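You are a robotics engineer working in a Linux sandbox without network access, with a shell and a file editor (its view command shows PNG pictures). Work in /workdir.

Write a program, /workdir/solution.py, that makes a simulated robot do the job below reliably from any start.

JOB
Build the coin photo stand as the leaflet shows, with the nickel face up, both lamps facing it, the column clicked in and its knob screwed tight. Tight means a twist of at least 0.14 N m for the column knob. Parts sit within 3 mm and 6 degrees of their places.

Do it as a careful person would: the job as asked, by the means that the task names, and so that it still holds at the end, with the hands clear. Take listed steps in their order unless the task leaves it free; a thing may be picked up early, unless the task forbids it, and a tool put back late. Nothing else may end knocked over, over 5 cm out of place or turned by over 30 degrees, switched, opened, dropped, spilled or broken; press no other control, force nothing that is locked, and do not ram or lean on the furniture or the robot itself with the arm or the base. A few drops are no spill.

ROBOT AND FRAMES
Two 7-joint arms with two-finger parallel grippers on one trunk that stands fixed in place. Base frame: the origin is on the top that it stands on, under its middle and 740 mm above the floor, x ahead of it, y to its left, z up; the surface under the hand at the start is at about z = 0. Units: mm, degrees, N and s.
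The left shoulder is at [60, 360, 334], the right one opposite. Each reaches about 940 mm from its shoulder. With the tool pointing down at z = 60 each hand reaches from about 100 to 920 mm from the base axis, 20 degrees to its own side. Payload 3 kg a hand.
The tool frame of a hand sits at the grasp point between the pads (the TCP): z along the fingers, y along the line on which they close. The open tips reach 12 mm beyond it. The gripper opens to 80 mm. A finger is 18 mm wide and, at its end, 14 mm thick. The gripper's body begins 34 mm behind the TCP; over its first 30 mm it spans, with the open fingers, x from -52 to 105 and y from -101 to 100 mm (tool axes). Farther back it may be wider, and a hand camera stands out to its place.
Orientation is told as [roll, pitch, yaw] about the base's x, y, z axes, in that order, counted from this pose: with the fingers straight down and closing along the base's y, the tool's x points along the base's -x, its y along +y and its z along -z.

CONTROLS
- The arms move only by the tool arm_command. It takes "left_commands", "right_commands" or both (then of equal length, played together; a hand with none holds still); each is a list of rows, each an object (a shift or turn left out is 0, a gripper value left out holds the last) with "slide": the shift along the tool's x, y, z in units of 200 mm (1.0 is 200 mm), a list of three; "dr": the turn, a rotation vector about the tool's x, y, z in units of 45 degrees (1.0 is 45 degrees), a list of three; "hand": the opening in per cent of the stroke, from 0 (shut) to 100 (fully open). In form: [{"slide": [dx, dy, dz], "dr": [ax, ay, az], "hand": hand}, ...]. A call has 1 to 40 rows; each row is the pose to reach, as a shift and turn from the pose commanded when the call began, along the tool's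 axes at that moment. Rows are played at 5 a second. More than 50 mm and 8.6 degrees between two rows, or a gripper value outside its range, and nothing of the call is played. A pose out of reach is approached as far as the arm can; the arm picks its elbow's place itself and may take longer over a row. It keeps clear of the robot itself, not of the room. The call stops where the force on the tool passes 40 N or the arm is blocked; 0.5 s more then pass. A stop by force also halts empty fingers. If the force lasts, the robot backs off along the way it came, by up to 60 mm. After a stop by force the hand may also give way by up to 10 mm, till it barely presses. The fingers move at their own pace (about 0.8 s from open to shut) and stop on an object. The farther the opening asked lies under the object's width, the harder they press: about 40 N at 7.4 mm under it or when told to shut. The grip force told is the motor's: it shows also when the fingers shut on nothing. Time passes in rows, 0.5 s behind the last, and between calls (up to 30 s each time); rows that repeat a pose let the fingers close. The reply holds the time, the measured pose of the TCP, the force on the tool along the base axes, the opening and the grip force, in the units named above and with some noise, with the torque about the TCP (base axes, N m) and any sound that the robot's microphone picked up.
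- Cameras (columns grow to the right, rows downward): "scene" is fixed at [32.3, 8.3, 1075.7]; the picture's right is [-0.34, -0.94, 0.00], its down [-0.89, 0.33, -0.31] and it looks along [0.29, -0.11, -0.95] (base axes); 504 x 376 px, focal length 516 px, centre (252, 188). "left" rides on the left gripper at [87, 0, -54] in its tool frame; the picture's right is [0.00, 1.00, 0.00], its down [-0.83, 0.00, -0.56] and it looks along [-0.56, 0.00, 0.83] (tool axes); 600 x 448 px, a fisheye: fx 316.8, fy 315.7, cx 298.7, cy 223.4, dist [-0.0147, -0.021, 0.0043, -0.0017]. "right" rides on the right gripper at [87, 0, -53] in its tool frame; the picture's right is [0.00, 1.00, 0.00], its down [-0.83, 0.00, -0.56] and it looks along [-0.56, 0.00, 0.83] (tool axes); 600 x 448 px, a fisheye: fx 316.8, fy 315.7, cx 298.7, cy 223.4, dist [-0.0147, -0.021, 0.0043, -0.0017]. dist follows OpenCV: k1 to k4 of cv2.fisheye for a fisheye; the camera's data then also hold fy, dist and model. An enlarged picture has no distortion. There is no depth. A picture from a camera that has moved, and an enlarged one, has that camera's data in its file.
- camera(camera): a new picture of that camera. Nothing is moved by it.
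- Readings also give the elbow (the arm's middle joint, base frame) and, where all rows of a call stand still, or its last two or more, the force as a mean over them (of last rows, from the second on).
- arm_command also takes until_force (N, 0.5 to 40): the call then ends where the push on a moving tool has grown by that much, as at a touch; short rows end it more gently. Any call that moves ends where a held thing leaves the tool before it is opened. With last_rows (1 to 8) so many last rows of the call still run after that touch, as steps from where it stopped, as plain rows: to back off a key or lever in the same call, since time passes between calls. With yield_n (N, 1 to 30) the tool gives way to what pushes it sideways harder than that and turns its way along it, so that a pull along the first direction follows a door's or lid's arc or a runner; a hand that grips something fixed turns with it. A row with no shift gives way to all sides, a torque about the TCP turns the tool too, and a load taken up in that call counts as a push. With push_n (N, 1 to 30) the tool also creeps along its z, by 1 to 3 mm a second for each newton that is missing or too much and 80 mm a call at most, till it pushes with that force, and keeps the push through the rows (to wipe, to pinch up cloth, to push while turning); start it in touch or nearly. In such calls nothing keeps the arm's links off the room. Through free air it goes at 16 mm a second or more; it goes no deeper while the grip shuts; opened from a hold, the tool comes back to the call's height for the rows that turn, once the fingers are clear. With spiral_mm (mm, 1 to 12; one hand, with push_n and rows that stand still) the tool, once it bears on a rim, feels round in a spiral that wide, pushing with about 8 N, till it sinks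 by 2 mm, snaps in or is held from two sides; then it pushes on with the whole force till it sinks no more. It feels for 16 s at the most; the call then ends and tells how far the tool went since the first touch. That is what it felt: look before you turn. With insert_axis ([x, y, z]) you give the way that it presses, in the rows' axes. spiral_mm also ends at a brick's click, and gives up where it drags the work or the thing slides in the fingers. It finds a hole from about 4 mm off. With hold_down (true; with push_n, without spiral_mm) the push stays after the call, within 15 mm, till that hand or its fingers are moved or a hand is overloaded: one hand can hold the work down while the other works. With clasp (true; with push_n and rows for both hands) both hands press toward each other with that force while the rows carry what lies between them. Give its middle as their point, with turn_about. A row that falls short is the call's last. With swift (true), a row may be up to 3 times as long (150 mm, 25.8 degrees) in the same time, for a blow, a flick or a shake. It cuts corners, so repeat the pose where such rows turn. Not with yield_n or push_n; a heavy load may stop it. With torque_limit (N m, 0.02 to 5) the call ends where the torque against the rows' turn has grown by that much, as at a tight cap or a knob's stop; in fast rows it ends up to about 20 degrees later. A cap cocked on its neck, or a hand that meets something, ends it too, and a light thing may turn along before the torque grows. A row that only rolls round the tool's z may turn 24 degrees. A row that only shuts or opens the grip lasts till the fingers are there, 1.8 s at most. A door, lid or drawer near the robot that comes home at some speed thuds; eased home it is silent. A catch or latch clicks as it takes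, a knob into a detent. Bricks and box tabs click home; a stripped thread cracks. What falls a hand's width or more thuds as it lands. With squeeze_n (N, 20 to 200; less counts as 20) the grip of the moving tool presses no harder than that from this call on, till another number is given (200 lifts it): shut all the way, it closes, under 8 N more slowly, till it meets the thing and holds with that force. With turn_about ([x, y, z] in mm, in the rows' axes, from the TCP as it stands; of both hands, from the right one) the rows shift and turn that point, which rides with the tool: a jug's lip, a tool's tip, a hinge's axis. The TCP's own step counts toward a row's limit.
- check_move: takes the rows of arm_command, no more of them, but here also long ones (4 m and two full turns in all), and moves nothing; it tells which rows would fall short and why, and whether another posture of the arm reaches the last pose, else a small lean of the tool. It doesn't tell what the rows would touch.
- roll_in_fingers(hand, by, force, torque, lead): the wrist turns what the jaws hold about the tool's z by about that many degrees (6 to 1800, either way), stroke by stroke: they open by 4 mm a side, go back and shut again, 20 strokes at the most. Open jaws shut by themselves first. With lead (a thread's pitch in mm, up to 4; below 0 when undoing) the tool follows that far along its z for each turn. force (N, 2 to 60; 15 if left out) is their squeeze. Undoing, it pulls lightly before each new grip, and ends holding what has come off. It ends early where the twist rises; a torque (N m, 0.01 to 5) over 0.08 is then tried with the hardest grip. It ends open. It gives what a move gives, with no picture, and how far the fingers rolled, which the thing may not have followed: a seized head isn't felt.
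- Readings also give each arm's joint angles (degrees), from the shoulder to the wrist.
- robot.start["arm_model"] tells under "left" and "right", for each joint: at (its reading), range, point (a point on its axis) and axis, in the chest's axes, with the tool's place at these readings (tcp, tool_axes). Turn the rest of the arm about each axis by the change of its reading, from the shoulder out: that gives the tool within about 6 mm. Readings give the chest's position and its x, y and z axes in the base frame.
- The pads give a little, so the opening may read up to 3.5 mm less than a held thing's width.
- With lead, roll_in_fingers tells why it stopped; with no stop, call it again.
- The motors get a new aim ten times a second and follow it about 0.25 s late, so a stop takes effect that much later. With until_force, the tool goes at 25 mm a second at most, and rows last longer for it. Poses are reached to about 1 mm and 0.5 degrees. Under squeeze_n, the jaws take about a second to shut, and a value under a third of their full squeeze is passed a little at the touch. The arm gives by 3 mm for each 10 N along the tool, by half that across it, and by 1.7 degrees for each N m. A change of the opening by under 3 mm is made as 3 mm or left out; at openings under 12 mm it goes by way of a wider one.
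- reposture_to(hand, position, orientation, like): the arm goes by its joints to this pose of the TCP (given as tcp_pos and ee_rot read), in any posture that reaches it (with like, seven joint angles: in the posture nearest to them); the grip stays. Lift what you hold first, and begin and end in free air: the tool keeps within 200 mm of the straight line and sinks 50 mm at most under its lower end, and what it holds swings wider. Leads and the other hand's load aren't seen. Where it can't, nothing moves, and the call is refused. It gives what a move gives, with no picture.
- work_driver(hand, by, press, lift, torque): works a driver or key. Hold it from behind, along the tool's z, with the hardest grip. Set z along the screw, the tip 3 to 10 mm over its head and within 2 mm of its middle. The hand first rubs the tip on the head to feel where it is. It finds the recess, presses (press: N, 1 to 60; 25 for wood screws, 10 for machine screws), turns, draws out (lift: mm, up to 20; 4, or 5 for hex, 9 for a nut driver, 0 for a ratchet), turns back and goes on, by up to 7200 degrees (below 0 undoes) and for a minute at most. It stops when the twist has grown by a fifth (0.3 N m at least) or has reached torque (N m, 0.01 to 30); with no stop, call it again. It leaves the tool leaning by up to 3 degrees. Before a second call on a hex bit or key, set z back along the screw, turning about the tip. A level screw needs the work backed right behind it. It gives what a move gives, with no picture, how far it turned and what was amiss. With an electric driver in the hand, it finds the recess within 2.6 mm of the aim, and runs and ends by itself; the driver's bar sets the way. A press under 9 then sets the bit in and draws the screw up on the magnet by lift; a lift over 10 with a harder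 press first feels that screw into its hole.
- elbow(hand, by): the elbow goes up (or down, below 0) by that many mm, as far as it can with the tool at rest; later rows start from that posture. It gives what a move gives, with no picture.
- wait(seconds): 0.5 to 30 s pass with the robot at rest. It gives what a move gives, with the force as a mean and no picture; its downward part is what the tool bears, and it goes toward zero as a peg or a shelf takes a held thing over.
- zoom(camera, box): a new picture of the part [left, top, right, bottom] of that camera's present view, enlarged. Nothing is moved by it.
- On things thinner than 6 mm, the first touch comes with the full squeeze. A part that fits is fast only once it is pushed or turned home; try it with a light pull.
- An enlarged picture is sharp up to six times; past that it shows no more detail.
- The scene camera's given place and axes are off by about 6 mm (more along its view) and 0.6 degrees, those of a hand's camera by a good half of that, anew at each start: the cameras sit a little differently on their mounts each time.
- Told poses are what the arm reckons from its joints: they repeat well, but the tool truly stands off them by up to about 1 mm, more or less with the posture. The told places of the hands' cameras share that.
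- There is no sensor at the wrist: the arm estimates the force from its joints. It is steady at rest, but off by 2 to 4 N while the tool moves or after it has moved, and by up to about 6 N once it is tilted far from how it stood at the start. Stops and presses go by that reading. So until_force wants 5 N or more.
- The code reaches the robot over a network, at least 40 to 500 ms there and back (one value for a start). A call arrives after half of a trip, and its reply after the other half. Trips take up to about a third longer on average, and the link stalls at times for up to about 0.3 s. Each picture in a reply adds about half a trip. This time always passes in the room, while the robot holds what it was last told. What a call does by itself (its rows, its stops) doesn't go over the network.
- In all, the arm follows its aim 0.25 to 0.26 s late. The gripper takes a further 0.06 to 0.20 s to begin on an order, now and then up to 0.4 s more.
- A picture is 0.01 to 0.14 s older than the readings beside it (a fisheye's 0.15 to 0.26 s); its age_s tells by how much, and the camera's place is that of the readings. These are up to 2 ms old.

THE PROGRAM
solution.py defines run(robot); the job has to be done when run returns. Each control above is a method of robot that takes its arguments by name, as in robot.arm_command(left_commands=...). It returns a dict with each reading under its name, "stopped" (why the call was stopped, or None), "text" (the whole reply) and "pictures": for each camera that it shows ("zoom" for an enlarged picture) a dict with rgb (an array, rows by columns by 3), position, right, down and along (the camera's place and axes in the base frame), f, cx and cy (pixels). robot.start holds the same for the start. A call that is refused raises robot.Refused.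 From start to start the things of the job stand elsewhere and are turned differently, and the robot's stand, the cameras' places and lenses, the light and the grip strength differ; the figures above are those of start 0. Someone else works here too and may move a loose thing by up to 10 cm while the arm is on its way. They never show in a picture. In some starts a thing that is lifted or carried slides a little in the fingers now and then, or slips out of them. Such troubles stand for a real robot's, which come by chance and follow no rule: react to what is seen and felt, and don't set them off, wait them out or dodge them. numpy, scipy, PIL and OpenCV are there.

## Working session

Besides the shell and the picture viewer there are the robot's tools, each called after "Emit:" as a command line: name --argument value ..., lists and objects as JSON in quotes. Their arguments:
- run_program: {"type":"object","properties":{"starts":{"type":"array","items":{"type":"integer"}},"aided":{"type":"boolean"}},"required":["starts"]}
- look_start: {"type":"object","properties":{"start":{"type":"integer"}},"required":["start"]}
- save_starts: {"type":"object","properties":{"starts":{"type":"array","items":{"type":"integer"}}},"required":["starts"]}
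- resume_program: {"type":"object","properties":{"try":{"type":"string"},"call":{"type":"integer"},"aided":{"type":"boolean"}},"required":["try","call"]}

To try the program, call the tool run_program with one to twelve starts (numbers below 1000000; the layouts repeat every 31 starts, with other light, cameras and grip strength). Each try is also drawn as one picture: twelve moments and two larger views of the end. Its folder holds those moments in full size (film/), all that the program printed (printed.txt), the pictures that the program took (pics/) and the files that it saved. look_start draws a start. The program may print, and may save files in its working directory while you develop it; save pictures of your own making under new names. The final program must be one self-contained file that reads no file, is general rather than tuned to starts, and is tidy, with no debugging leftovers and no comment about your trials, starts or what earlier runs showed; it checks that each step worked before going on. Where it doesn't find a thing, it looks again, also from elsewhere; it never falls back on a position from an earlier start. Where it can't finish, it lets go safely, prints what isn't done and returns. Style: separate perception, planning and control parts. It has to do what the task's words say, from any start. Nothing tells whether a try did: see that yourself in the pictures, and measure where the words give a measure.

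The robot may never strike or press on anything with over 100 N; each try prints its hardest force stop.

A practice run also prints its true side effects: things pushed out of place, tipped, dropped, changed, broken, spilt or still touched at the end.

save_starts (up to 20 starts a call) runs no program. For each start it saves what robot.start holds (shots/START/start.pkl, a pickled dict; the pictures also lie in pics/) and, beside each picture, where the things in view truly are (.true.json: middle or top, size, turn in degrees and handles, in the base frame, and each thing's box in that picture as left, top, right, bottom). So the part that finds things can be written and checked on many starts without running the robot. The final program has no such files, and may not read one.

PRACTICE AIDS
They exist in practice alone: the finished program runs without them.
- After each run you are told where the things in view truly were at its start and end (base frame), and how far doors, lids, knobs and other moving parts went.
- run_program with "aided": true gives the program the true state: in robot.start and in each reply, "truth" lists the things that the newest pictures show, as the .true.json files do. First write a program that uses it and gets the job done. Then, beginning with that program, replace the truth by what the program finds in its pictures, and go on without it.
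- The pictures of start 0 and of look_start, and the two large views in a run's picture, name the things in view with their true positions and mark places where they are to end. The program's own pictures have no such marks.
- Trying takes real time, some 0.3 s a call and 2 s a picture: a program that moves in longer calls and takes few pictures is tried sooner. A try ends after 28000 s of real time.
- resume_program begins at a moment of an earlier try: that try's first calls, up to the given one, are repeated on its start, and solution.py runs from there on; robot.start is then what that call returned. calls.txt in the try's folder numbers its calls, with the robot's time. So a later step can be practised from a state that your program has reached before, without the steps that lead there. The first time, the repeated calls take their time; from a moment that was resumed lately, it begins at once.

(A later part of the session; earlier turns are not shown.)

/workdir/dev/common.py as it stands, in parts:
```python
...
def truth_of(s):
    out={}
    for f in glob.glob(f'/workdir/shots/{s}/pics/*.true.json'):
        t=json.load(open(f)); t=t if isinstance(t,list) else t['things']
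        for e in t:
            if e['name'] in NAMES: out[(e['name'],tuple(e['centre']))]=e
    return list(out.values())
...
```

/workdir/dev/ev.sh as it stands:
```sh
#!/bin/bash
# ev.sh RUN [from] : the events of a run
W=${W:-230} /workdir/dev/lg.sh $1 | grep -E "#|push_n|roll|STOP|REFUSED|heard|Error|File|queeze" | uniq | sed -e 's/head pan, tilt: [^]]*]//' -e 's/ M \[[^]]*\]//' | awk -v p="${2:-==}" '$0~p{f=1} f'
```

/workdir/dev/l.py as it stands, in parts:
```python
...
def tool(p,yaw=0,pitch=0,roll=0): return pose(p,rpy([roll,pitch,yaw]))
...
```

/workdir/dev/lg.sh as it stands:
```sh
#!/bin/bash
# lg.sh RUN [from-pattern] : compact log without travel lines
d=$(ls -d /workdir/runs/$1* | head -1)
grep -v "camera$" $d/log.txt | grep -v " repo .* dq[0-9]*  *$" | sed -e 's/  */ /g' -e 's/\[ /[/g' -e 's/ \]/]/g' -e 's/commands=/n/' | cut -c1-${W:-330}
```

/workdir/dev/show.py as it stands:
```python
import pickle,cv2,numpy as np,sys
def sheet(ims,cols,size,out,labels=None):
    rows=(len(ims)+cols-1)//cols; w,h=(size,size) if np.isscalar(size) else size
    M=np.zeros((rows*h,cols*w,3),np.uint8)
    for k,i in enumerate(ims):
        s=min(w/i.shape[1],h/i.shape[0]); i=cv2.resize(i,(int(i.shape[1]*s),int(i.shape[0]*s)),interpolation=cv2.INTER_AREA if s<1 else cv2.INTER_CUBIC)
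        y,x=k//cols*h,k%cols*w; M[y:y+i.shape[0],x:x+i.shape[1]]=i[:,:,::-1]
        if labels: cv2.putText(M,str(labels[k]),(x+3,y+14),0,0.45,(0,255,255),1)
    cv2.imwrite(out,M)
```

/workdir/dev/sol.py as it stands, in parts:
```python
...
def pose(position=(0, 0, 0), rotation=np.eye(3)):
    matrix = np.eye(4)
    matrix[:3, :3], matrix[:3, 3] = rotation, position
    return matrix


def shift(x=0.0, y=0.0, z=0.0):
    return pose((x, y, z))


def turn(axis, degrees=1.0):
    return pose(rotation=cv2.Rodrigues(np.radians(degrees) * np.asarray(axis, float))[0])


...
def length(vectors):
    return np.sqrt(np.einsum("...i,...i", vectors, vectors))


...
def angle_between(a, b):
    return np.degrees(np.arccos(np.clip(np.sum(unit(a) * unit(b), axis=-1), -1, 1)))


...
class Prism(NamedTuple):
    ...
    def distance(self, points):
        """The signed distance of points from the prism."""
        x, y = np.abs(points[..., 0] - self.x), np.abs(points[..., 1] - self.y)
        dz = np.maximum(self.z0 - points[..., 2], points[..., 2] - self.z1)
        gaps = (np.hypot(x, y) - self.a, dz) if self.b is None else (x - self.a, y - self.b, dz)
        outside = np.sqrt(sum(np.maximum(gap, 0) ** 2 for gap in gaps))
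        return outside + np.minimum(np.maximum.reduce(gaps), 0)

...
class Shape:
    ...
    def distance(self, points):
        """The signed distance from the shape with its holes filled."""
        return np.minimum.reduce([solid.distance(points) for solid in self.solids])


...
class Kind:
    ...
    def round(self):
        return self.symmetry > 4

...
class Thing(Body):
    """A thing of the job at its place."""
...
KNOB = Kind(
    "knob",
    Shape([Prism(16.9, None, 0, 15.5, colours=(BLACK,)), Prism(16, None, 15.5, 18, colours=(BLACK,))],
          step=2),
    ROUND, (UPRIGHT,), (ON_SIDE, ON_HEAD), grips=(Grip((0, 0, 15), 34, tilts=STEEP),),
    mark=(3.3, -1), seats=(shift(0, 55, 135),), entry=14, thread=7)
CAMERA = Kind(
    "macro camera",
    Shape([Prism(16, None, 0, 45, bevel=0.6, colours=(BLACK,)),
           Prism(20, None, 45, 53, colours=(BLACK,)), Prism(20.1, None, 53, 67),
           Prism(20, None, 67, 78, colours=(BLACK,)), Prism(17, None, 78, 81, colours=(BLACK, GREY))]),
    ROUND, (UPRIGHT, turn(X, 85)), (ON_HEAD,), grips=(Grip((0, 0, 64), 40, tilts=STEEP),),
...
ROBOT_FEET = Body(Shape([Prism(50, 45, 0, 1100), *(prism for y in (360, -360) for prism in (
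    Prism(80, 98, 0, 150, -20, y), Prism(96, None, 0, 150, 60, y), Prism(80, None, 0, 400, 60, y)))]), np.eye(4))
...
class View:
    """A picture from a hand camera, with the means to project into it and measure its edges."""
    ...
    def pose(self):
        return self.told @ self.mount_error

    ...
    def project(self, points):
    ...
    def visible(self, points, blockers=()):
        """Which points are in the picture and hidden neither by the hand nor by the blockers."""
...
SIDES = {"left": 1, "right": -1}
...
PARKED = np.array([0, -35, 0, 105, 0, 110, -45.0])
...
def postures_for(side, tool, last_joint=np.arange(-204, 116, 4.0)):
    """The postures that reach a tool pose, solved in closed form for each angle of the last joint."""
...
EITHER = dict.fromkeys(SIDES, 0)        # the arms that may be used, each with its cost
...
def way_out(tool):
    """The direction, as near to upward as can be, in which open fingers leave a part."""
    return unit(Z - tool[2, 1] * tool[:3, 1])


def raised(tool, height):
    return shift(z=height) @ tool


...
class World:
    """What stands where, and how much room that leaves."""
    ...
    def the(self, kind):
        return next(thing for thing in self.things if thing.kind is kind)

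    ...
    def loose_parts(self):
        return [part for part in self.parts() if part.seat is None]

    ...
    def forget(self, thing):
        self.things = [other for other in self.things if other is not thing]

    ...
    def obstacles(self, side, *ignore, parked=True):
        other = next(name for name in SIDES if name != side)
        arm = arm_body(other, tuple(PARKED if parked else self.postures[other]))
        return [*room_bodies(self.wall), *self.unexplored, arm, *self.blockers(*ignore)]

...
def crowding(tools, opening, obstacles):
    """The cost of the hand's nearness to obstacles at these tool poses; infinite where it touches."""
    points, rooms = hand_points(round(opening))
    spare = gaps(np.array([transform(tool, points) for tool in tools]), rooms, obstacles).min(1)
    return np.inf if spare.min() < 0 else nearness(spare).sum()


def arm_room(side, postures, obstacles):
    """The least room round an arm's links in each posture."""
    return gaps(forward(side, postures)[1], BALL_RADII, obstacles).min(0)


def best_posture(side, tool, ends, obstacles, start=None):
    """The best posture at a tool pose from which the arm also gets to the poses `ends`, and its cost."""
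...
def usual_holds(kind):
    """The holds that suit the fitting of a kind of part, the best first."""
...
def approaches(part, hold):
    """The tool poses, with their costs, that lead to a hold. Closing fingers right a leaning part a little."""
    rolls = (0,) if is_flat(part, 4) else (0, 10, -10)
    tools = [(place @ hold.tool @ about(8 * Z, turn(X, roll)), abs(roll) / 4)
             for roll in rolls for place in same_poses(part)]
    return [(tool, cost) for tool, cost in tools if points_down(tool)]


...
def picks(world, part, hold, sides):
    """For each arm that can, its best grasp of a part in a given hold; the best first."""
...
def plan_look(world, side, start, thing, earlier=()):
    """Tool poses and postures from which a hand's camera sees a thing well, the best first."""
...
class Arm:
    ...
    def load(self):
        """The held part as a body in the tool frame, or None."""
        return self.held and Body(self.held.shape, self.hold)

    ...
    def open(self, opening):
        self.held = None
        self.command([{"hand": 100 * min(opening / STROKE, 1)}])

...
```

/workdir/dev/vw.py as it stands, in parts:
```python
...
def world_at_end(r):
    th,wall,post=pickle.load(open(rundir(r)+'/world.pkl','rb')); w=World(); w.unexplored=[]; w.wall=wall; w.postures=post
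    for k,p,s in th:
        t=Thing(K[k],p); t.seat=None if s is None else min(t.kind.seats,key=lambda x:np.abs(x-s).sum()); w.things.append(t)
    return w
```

Emit:
run_program --starts '[4,14,5,6,1,2]'

```text
start 4: the program ran to its end; ended at 1164 s after 589 calls; force stops 0; side effects: none; picture: runs/024_start4/film.png
truly, at the start (base frame, mm): photo stand base middle [365.0, -139.0, 20.0], turned -95.0 degrees; coin stage middle [275.0, 40.0, 18.0], turned -90.0 degrees; nickel capsule middle [202.0, 227.0, 5.0], turned -147.0 degrees; diffuser tube middle [350.0, 24.0, 28.0], turned -146.0 degrees; plug-in lamp middle [339.0, 258.0, 8.0], turned -40.0 degrees; plug-in lamp middle [427.0, 147.0, 44.0], turned -178.0 degrees; height spacer middle [264.0, -316.0, 46.0], turned -173.0 degrees; camera arm middle [205.0, -335.0, 16.0], turned 4.0 degrees; macro camera middle [355.0, -445.0, 49.0], turned 6.0 degrees; square column middle [405.0, -355.0, 80.0], turned -90.0 degrees; column knob middle [284.0, -510.0, 18.0], turned -13.0 degrees; photo stand leaflet middle [612.0, -205.0, 133.0], turned -78.0 degrees; camera parts board middle [335.0, -420.0, 14.0], turned -90.0 degrees; stage parts board middle [335.0, 95.0, 11.0], turned -90.0 degrees
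truly, at the end (base frame, mm): photo stand base middle [365.0, -139.0, 20.0], turned -95.0 degrees; coin stage middle [343.0, -137.0, 28.0], turned 146.0 degrees; nickel capsule middle [342.0, -137.0, 39.0], turned 36.0 degrees; diffuser tube middle [342.0, -136.0, 44.0], turned -16.0 degrees; plug-in lamp middle [348.0, -72.0, 46.0], turned -5.0 degrees; plug-in lamp middle [337.0, -203.0, 46.0], turned 175.0 degrees; height spacer middle [420.0, -144.0, 78.0], turned -5.0 degrees; camera arm middle [380.0, -140.0, 125.0], turned -96.0 degrees; macro camera middle [343.0, -136.0, 129.0], turned 16.0 degrees; square column middle [420.0, -144.0, 78.0], turned -5.0 degrees; column knob middle [419.0, -144.0, 146.0], turned -48.0 degrees
The stand is built.

start 14: the program ran to its end; ended at 898 s after 546 calls; force stops 0; side effects: none; picture: runs/024_start14/film.png
truly, at the start (base frame, mm): photo stand base middle [373.0, 33.0, 20.0], turned 92.0 degrees; coin stage middle [296.0, 255.0, 18.0], turned 56.0 degrees; nickel capsule middle [233.0, 429.0, 5.0], turned 75.0 degrees; diffuser tube middle [396.0, 225.0, 28.0], turned 43.0 degrees; plug-in lamp middle [340.0, 379.0, 44.0], turned 176.0 degrees; plug-in lamp middle [434.0, 387.0, 44.0], turned -12.0 degrees; height spacer middle [509.0, -205.0, 16.0], turned -47.0 degrees; camera arm middle [233.0, -140.0, 18.0], turned -95.0 degrees; macro camera middle [339.0, -409.0, 19.0], turned 150.0 degrees; square column middle [405.0, -155.0, 80.0], turned -90.0 degrees; column knob middle [249.0, -292.0, 18.0], turned -56.0 degrees; photo stand leaflet middle [612.0, 109.0, 133.0], turned -90.0 degrees; stage parts board middle [335.0, 295.0, 11.0], turned -90.0 degrees; camera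 parts board middle [335.0, -220.0, 14.0], turned -90.0 degrees
truly, at the end (base frame, mm): photo stand base middle [373.0, 33.0, 20.0], turned 92.0 degrees; coin stage middle [395.0, 34.0, 28.0], turned 133.0 degrees; nickel capsule middle [395.0, 33.0, 39.0], turned 89.0 degrees; diffuser tube middle [395.0, 34.0, 44.0], turned -150.0 degrees; plug-in lamp middle [393.0, 100.0, 46.0], turned 2.0 degrees; plug-in lamp middle [397.0, -32.0, 46.0], turned -178.0 degrees; height spacer middle [318.0, 31.0, 78.0], turned -89.0 degrees; camera arm middle [358.0, 32.0, 125.0], turned 92.0 degrees; macro camera middle [395.0, 34.0, 130.0], turned 115.0 degrees; square column middle [318.0, 31.0, 78.0], turned 92.0 degrees; column knob middle [318.0, 31.0, 146.0], turned 87.0 degrees; coin sorter leaflet middle [679.0, 110.0, 893.0], turned -90.0 degrees
The stand is built.

start 5: the program ran to its end; ended at 980 s after 572 calls; force stops 0; side effects: none; picture: runs/024_start5/film.png
truly, at the start (base frame, mm): photo stand base middle [378.0, 44.0, 20.0], turned -92.0 degrees; coin stage middle [268.0, 280.0, 18.0], turned 84.0 degrees; nickel capsule middle [261.0, 438.0, 5.0], turned 32.0 degrees; diffuser tube middle [343.0, 261.0, 28.0], turned -19.0 degrees; plug-in lamp middle [227.0, 356.0, 44.0], turned -53.0 degrees; plug-in lamp middle [440.0, 283.0, 44.0], turned -83.0 degrees; height spacer middle [326.0, -133.0, 46.0], turned 0.0 degrees; camera arm middle [214.0, -140.0, 18.0], turned -89.0 degrees; macro camera middle [523.0, -325.0, 19.0], turned 118.0 degrees; square column middle [406.0, -155.0, 80.0], turned -90.0 degrees; column knob middle [156.0, -246.0, 10.0], turned -58.0 degrees; photo stand leaflet middle [583.0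, 75.0, 133.0], turned -90.0 degrees; camera parts board middle [336.0, -220.0, 14.0], turned -90.0 degrees; stage parts board middle [335.0, 295.0, 11.0], turned -90.0 degrees
truly, at the end (base frame, mm): photo stand base middle [378.0, 44.0, 20.0], turned -92.0 degrees; coin stage middle [356.0, 44.0, 28.0], turned -67.0 degrees; nickel capsule middle [356.0, 45.0, 39.0], turned 76.0 degrees; diffuser tube middle [356.0, 45.0, 44.0], turned 10.0 degrees; plug-in lamp middle [357.0, 111.0, 46.0], turned -2.0 degrees; plug-in lamp middle [354.0, -21.0, 46.0], turned 179.0 degrees; height spacer middle [432.0, 43.0, 78.0], turned -2.0 degrees; camera arm middle [393.0, 44.0, 125.0], turned -92.0 degrees; macro camera middle [356.0, 46.0, 129.0], turned 92.0 degrees; square column middle [433.0, 43.0, 78.0], turned 178.0 degrees; column knob middle [433.0, 43.0, 146.0], turned -102.0 degrees
The stand is built.

start 6: the program ran to its end; ended at 740 s after 500 calls; force stops 0; side effects: none; picture: runs/024_start6/film.png
truly, at the start (base frame, mm): photo stand base middle [304.0, -153.0, 20.0], turned 160.0 degrees; coin stage middle [250.0, 12.0, 18.0], turned -44.0 degrees; nickel capsule middle [221.0, 149.0, 11.0], turned -37.0 degrees; diffuser tube middle [349.0, 87.0, 28.0], turned 140.0 degrees; plug-in lamp middle [277.0, 240.0, 36.0], turned -146.0 degrees; plug-in lamp middle [518.0, 132.0, 18.0], turned 151.0 degrees; height spacer middle [455.0, -278.0, 16.0], turned -46.0 degrees; camera arm middle [297.0, -354.0, 18.0], turned 60.0 degrees; macro camera middle [329.0, -500.0, 49.0], turned 20.0 degrees; square column middle [412.0, -375.0, 80.0], turned -93.0 degrees; column knob middle [211.0, -479.0, 17.0], turned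 62.0 degrees; photo stand leaflet middle [627.0, -149.0, 133.0], turned -77.0 degrees; camera parts board middle [339.0, -437.0, 14.0], turned -93.0 degrees; stage parts board middle [335.0, 95.0, 11.0], turned -90.0 degrees
truly, at the end (base frame, mm): photo stand base middle [304.0, -153.0, 20.0], turned 160.0 degrees; coin stage middle [311.0, -132.0, 28.0], turned 131.0 degrees; nickel capsule middle [310.0, -132.0, 39.0], turned 112.0 degrees; diffuser tube middle [310.0, -132.0, 44.0], turned -130.0 degrees; plug-in lamp middle [249.0, -110.0, 46.0], turned 70.0 degrees; plug-in lamp middle [373.0, -155.0, 46.0], turned -110.0 degrees; height spacer middle [285.0, -205.0, 78.0], turned -20.0 degrees; camera arm middle [298.0, -167.0, 124.0], turned 160.0 degrees; macro camera middle [329.0, -500.0, 49.0], turned 20.0 degrees; square column middle [285.0, -205.0, 78.0], turned 160.0 degrees; column knob middle [211.0, -479.0, 17.0], turned 62.0 degrees
Stopped: a step failed too often. Not done: knob, macro camera.

start 1: the program ran to its end; ended at 919 s after 580 calls; force stops 0; side effects: none; picture: runs/024_start1/film.png
truly, at the start (base frame, mm): photo stand base middle [301.0, 36.0, 20.0], turned 121.0 degrees; coin stage middle [288.0, 214.0, 18.0], turned 144.0 degrees; nickel capsule middle [260.0, 371.0, 13.0], turned -147.0 degrees; diffuser tube middle [381.0, 258.0, 28.0], turned 14.0 degrees; plug-in lamp middle [206.0, 303.0, 36.0], turned 176.0 degrees; plug-in lamp middle [501.0, 402.0, 8.0], turned 110.0 degrees; height spacer middle [522.0, -289.0, 16.0], turned -90.0 degrees; camera arm middle [333.0, -170.0, 18.0], turned 9.0 degrees; macro camera middle [335.0, -325.0, 49.0], turned 41.0 degrees; square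 column middle [405.0, -155.0, 80.0], turned -90.0 degrees; column knob middle [259.0, -321.0, 18.0], turned -178.0 degrees; camera parts board middle [335.0, -220.0, 14.0], turned -90.0 degrees; photo stand leaflet middle [620.0, 0.0, 133.0], turned -83.0 degrees; stage parts board middle [335.0, 295.0, 11.0], turned -90.0 degrees
truly, at the end (base frame, mm): photo stand base middle [301.0, 36.0, 20.0], turned 121.0 degrees; coin stage middle [320.0, 48.0, 28.0], turned -170.0 degrees; nickel capsule middle [320.0, 47.0, 39.0], turned 94.0 degrees; diffuser tube middle [319.0, 47.0, 44.0], turned -120.0 degrees; plug-in lamp middle [353.0, -10.0, 46.0], turned -149.0 degrees; plug-in lamp middle [286.0, 104.0, 46.0], turned 31.0 degrees; height spacer middle [254.0, 7.0, 78.0], turned 121.0 degrees; camera arm middle [288.0, 28.0, 125.0], turned 121.0 degrees; macro camera middle [319.0, 47.0, 130.0], turned -78.0 degrees; column knob middle [253.0, 8.0, 146.0], turned -25.0 degrees
The stand is built.

start 2: the program ran to its end; ended at 1010 s after 519 calls; force stops 0; side effects: none; picture: runs/024_start2/film.png
truly, at the start (base frame, mm): photo stand base middle [318.0, 35.0, 20.0], turned 38.0 degrees; coin stage middle [286.0, 270.0, 18.0], turned -85.0 degrees; nickel capsule middle [231.0, 353.0, 13.0], turned 71.0 degrees; diffuser tube middle [353.0, 241.0, 28.0], turned 89.0 degrees; plug-in lamp middle [233.0, 470.0, 18.0], turned 178.0 degrees; plug-in lamp middle [440.0, 408.0, 36.0], turned -179.0 degrees; height spacer middle [273.0, -168.0, 46.0], turned -157.0 degrees; camera arm middle [327.0, -201.0, 18.0], turned -2.0 degrees; macro camera middle [349.0, -301.0, 49.0], turned -1.0 degrees; square column middle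 [404.0, -169.0, 80.0], turned -92.0 degrees; column knob middle [219.0, -227.0, 18.0], turned -116.0 degrees; photo stand leaflet middle [573.0, -17.0, 133.0], turned -89.0 degrees; stage parts board middle [335.0, 295.0, 11.0], turned -90.0 degrees; camera parts board middle [331.0, -231.0, 14.0], turned -92.0 degrees
truly, at the end (base frame, mm): photo stand base middle [317.0, 35.0, 20.0], turned 38.0 degrees; coin stage middle [330.0, 17.0, 28.0], turned -166.0 degrees; nickel capsule middle [330.0, 18.0, 39.0], turned -71.0 degrees; diffuser tube middle [330.0, 17.0, 44.0], turned -143.0 degrees; plug-in lamp middle [279.0, -23.0, 46.0], turned 128.0 degrees; plug-in lamp middle [383.0, 58.0, 46.0], turned -52.0 degrees; height spacer middle [284.0, 78.0, 78.0], turned 38.0 degrees; camera arm middle [308.0, 47.0, 125.0], turned 37.0 degrees; macro camera middle [330.0, 17.0, 130.0], turned 52.0 degrees; column knob middle [284.0, 78.0, 146.0], turned -30.0 degrees
The stand is built.
```

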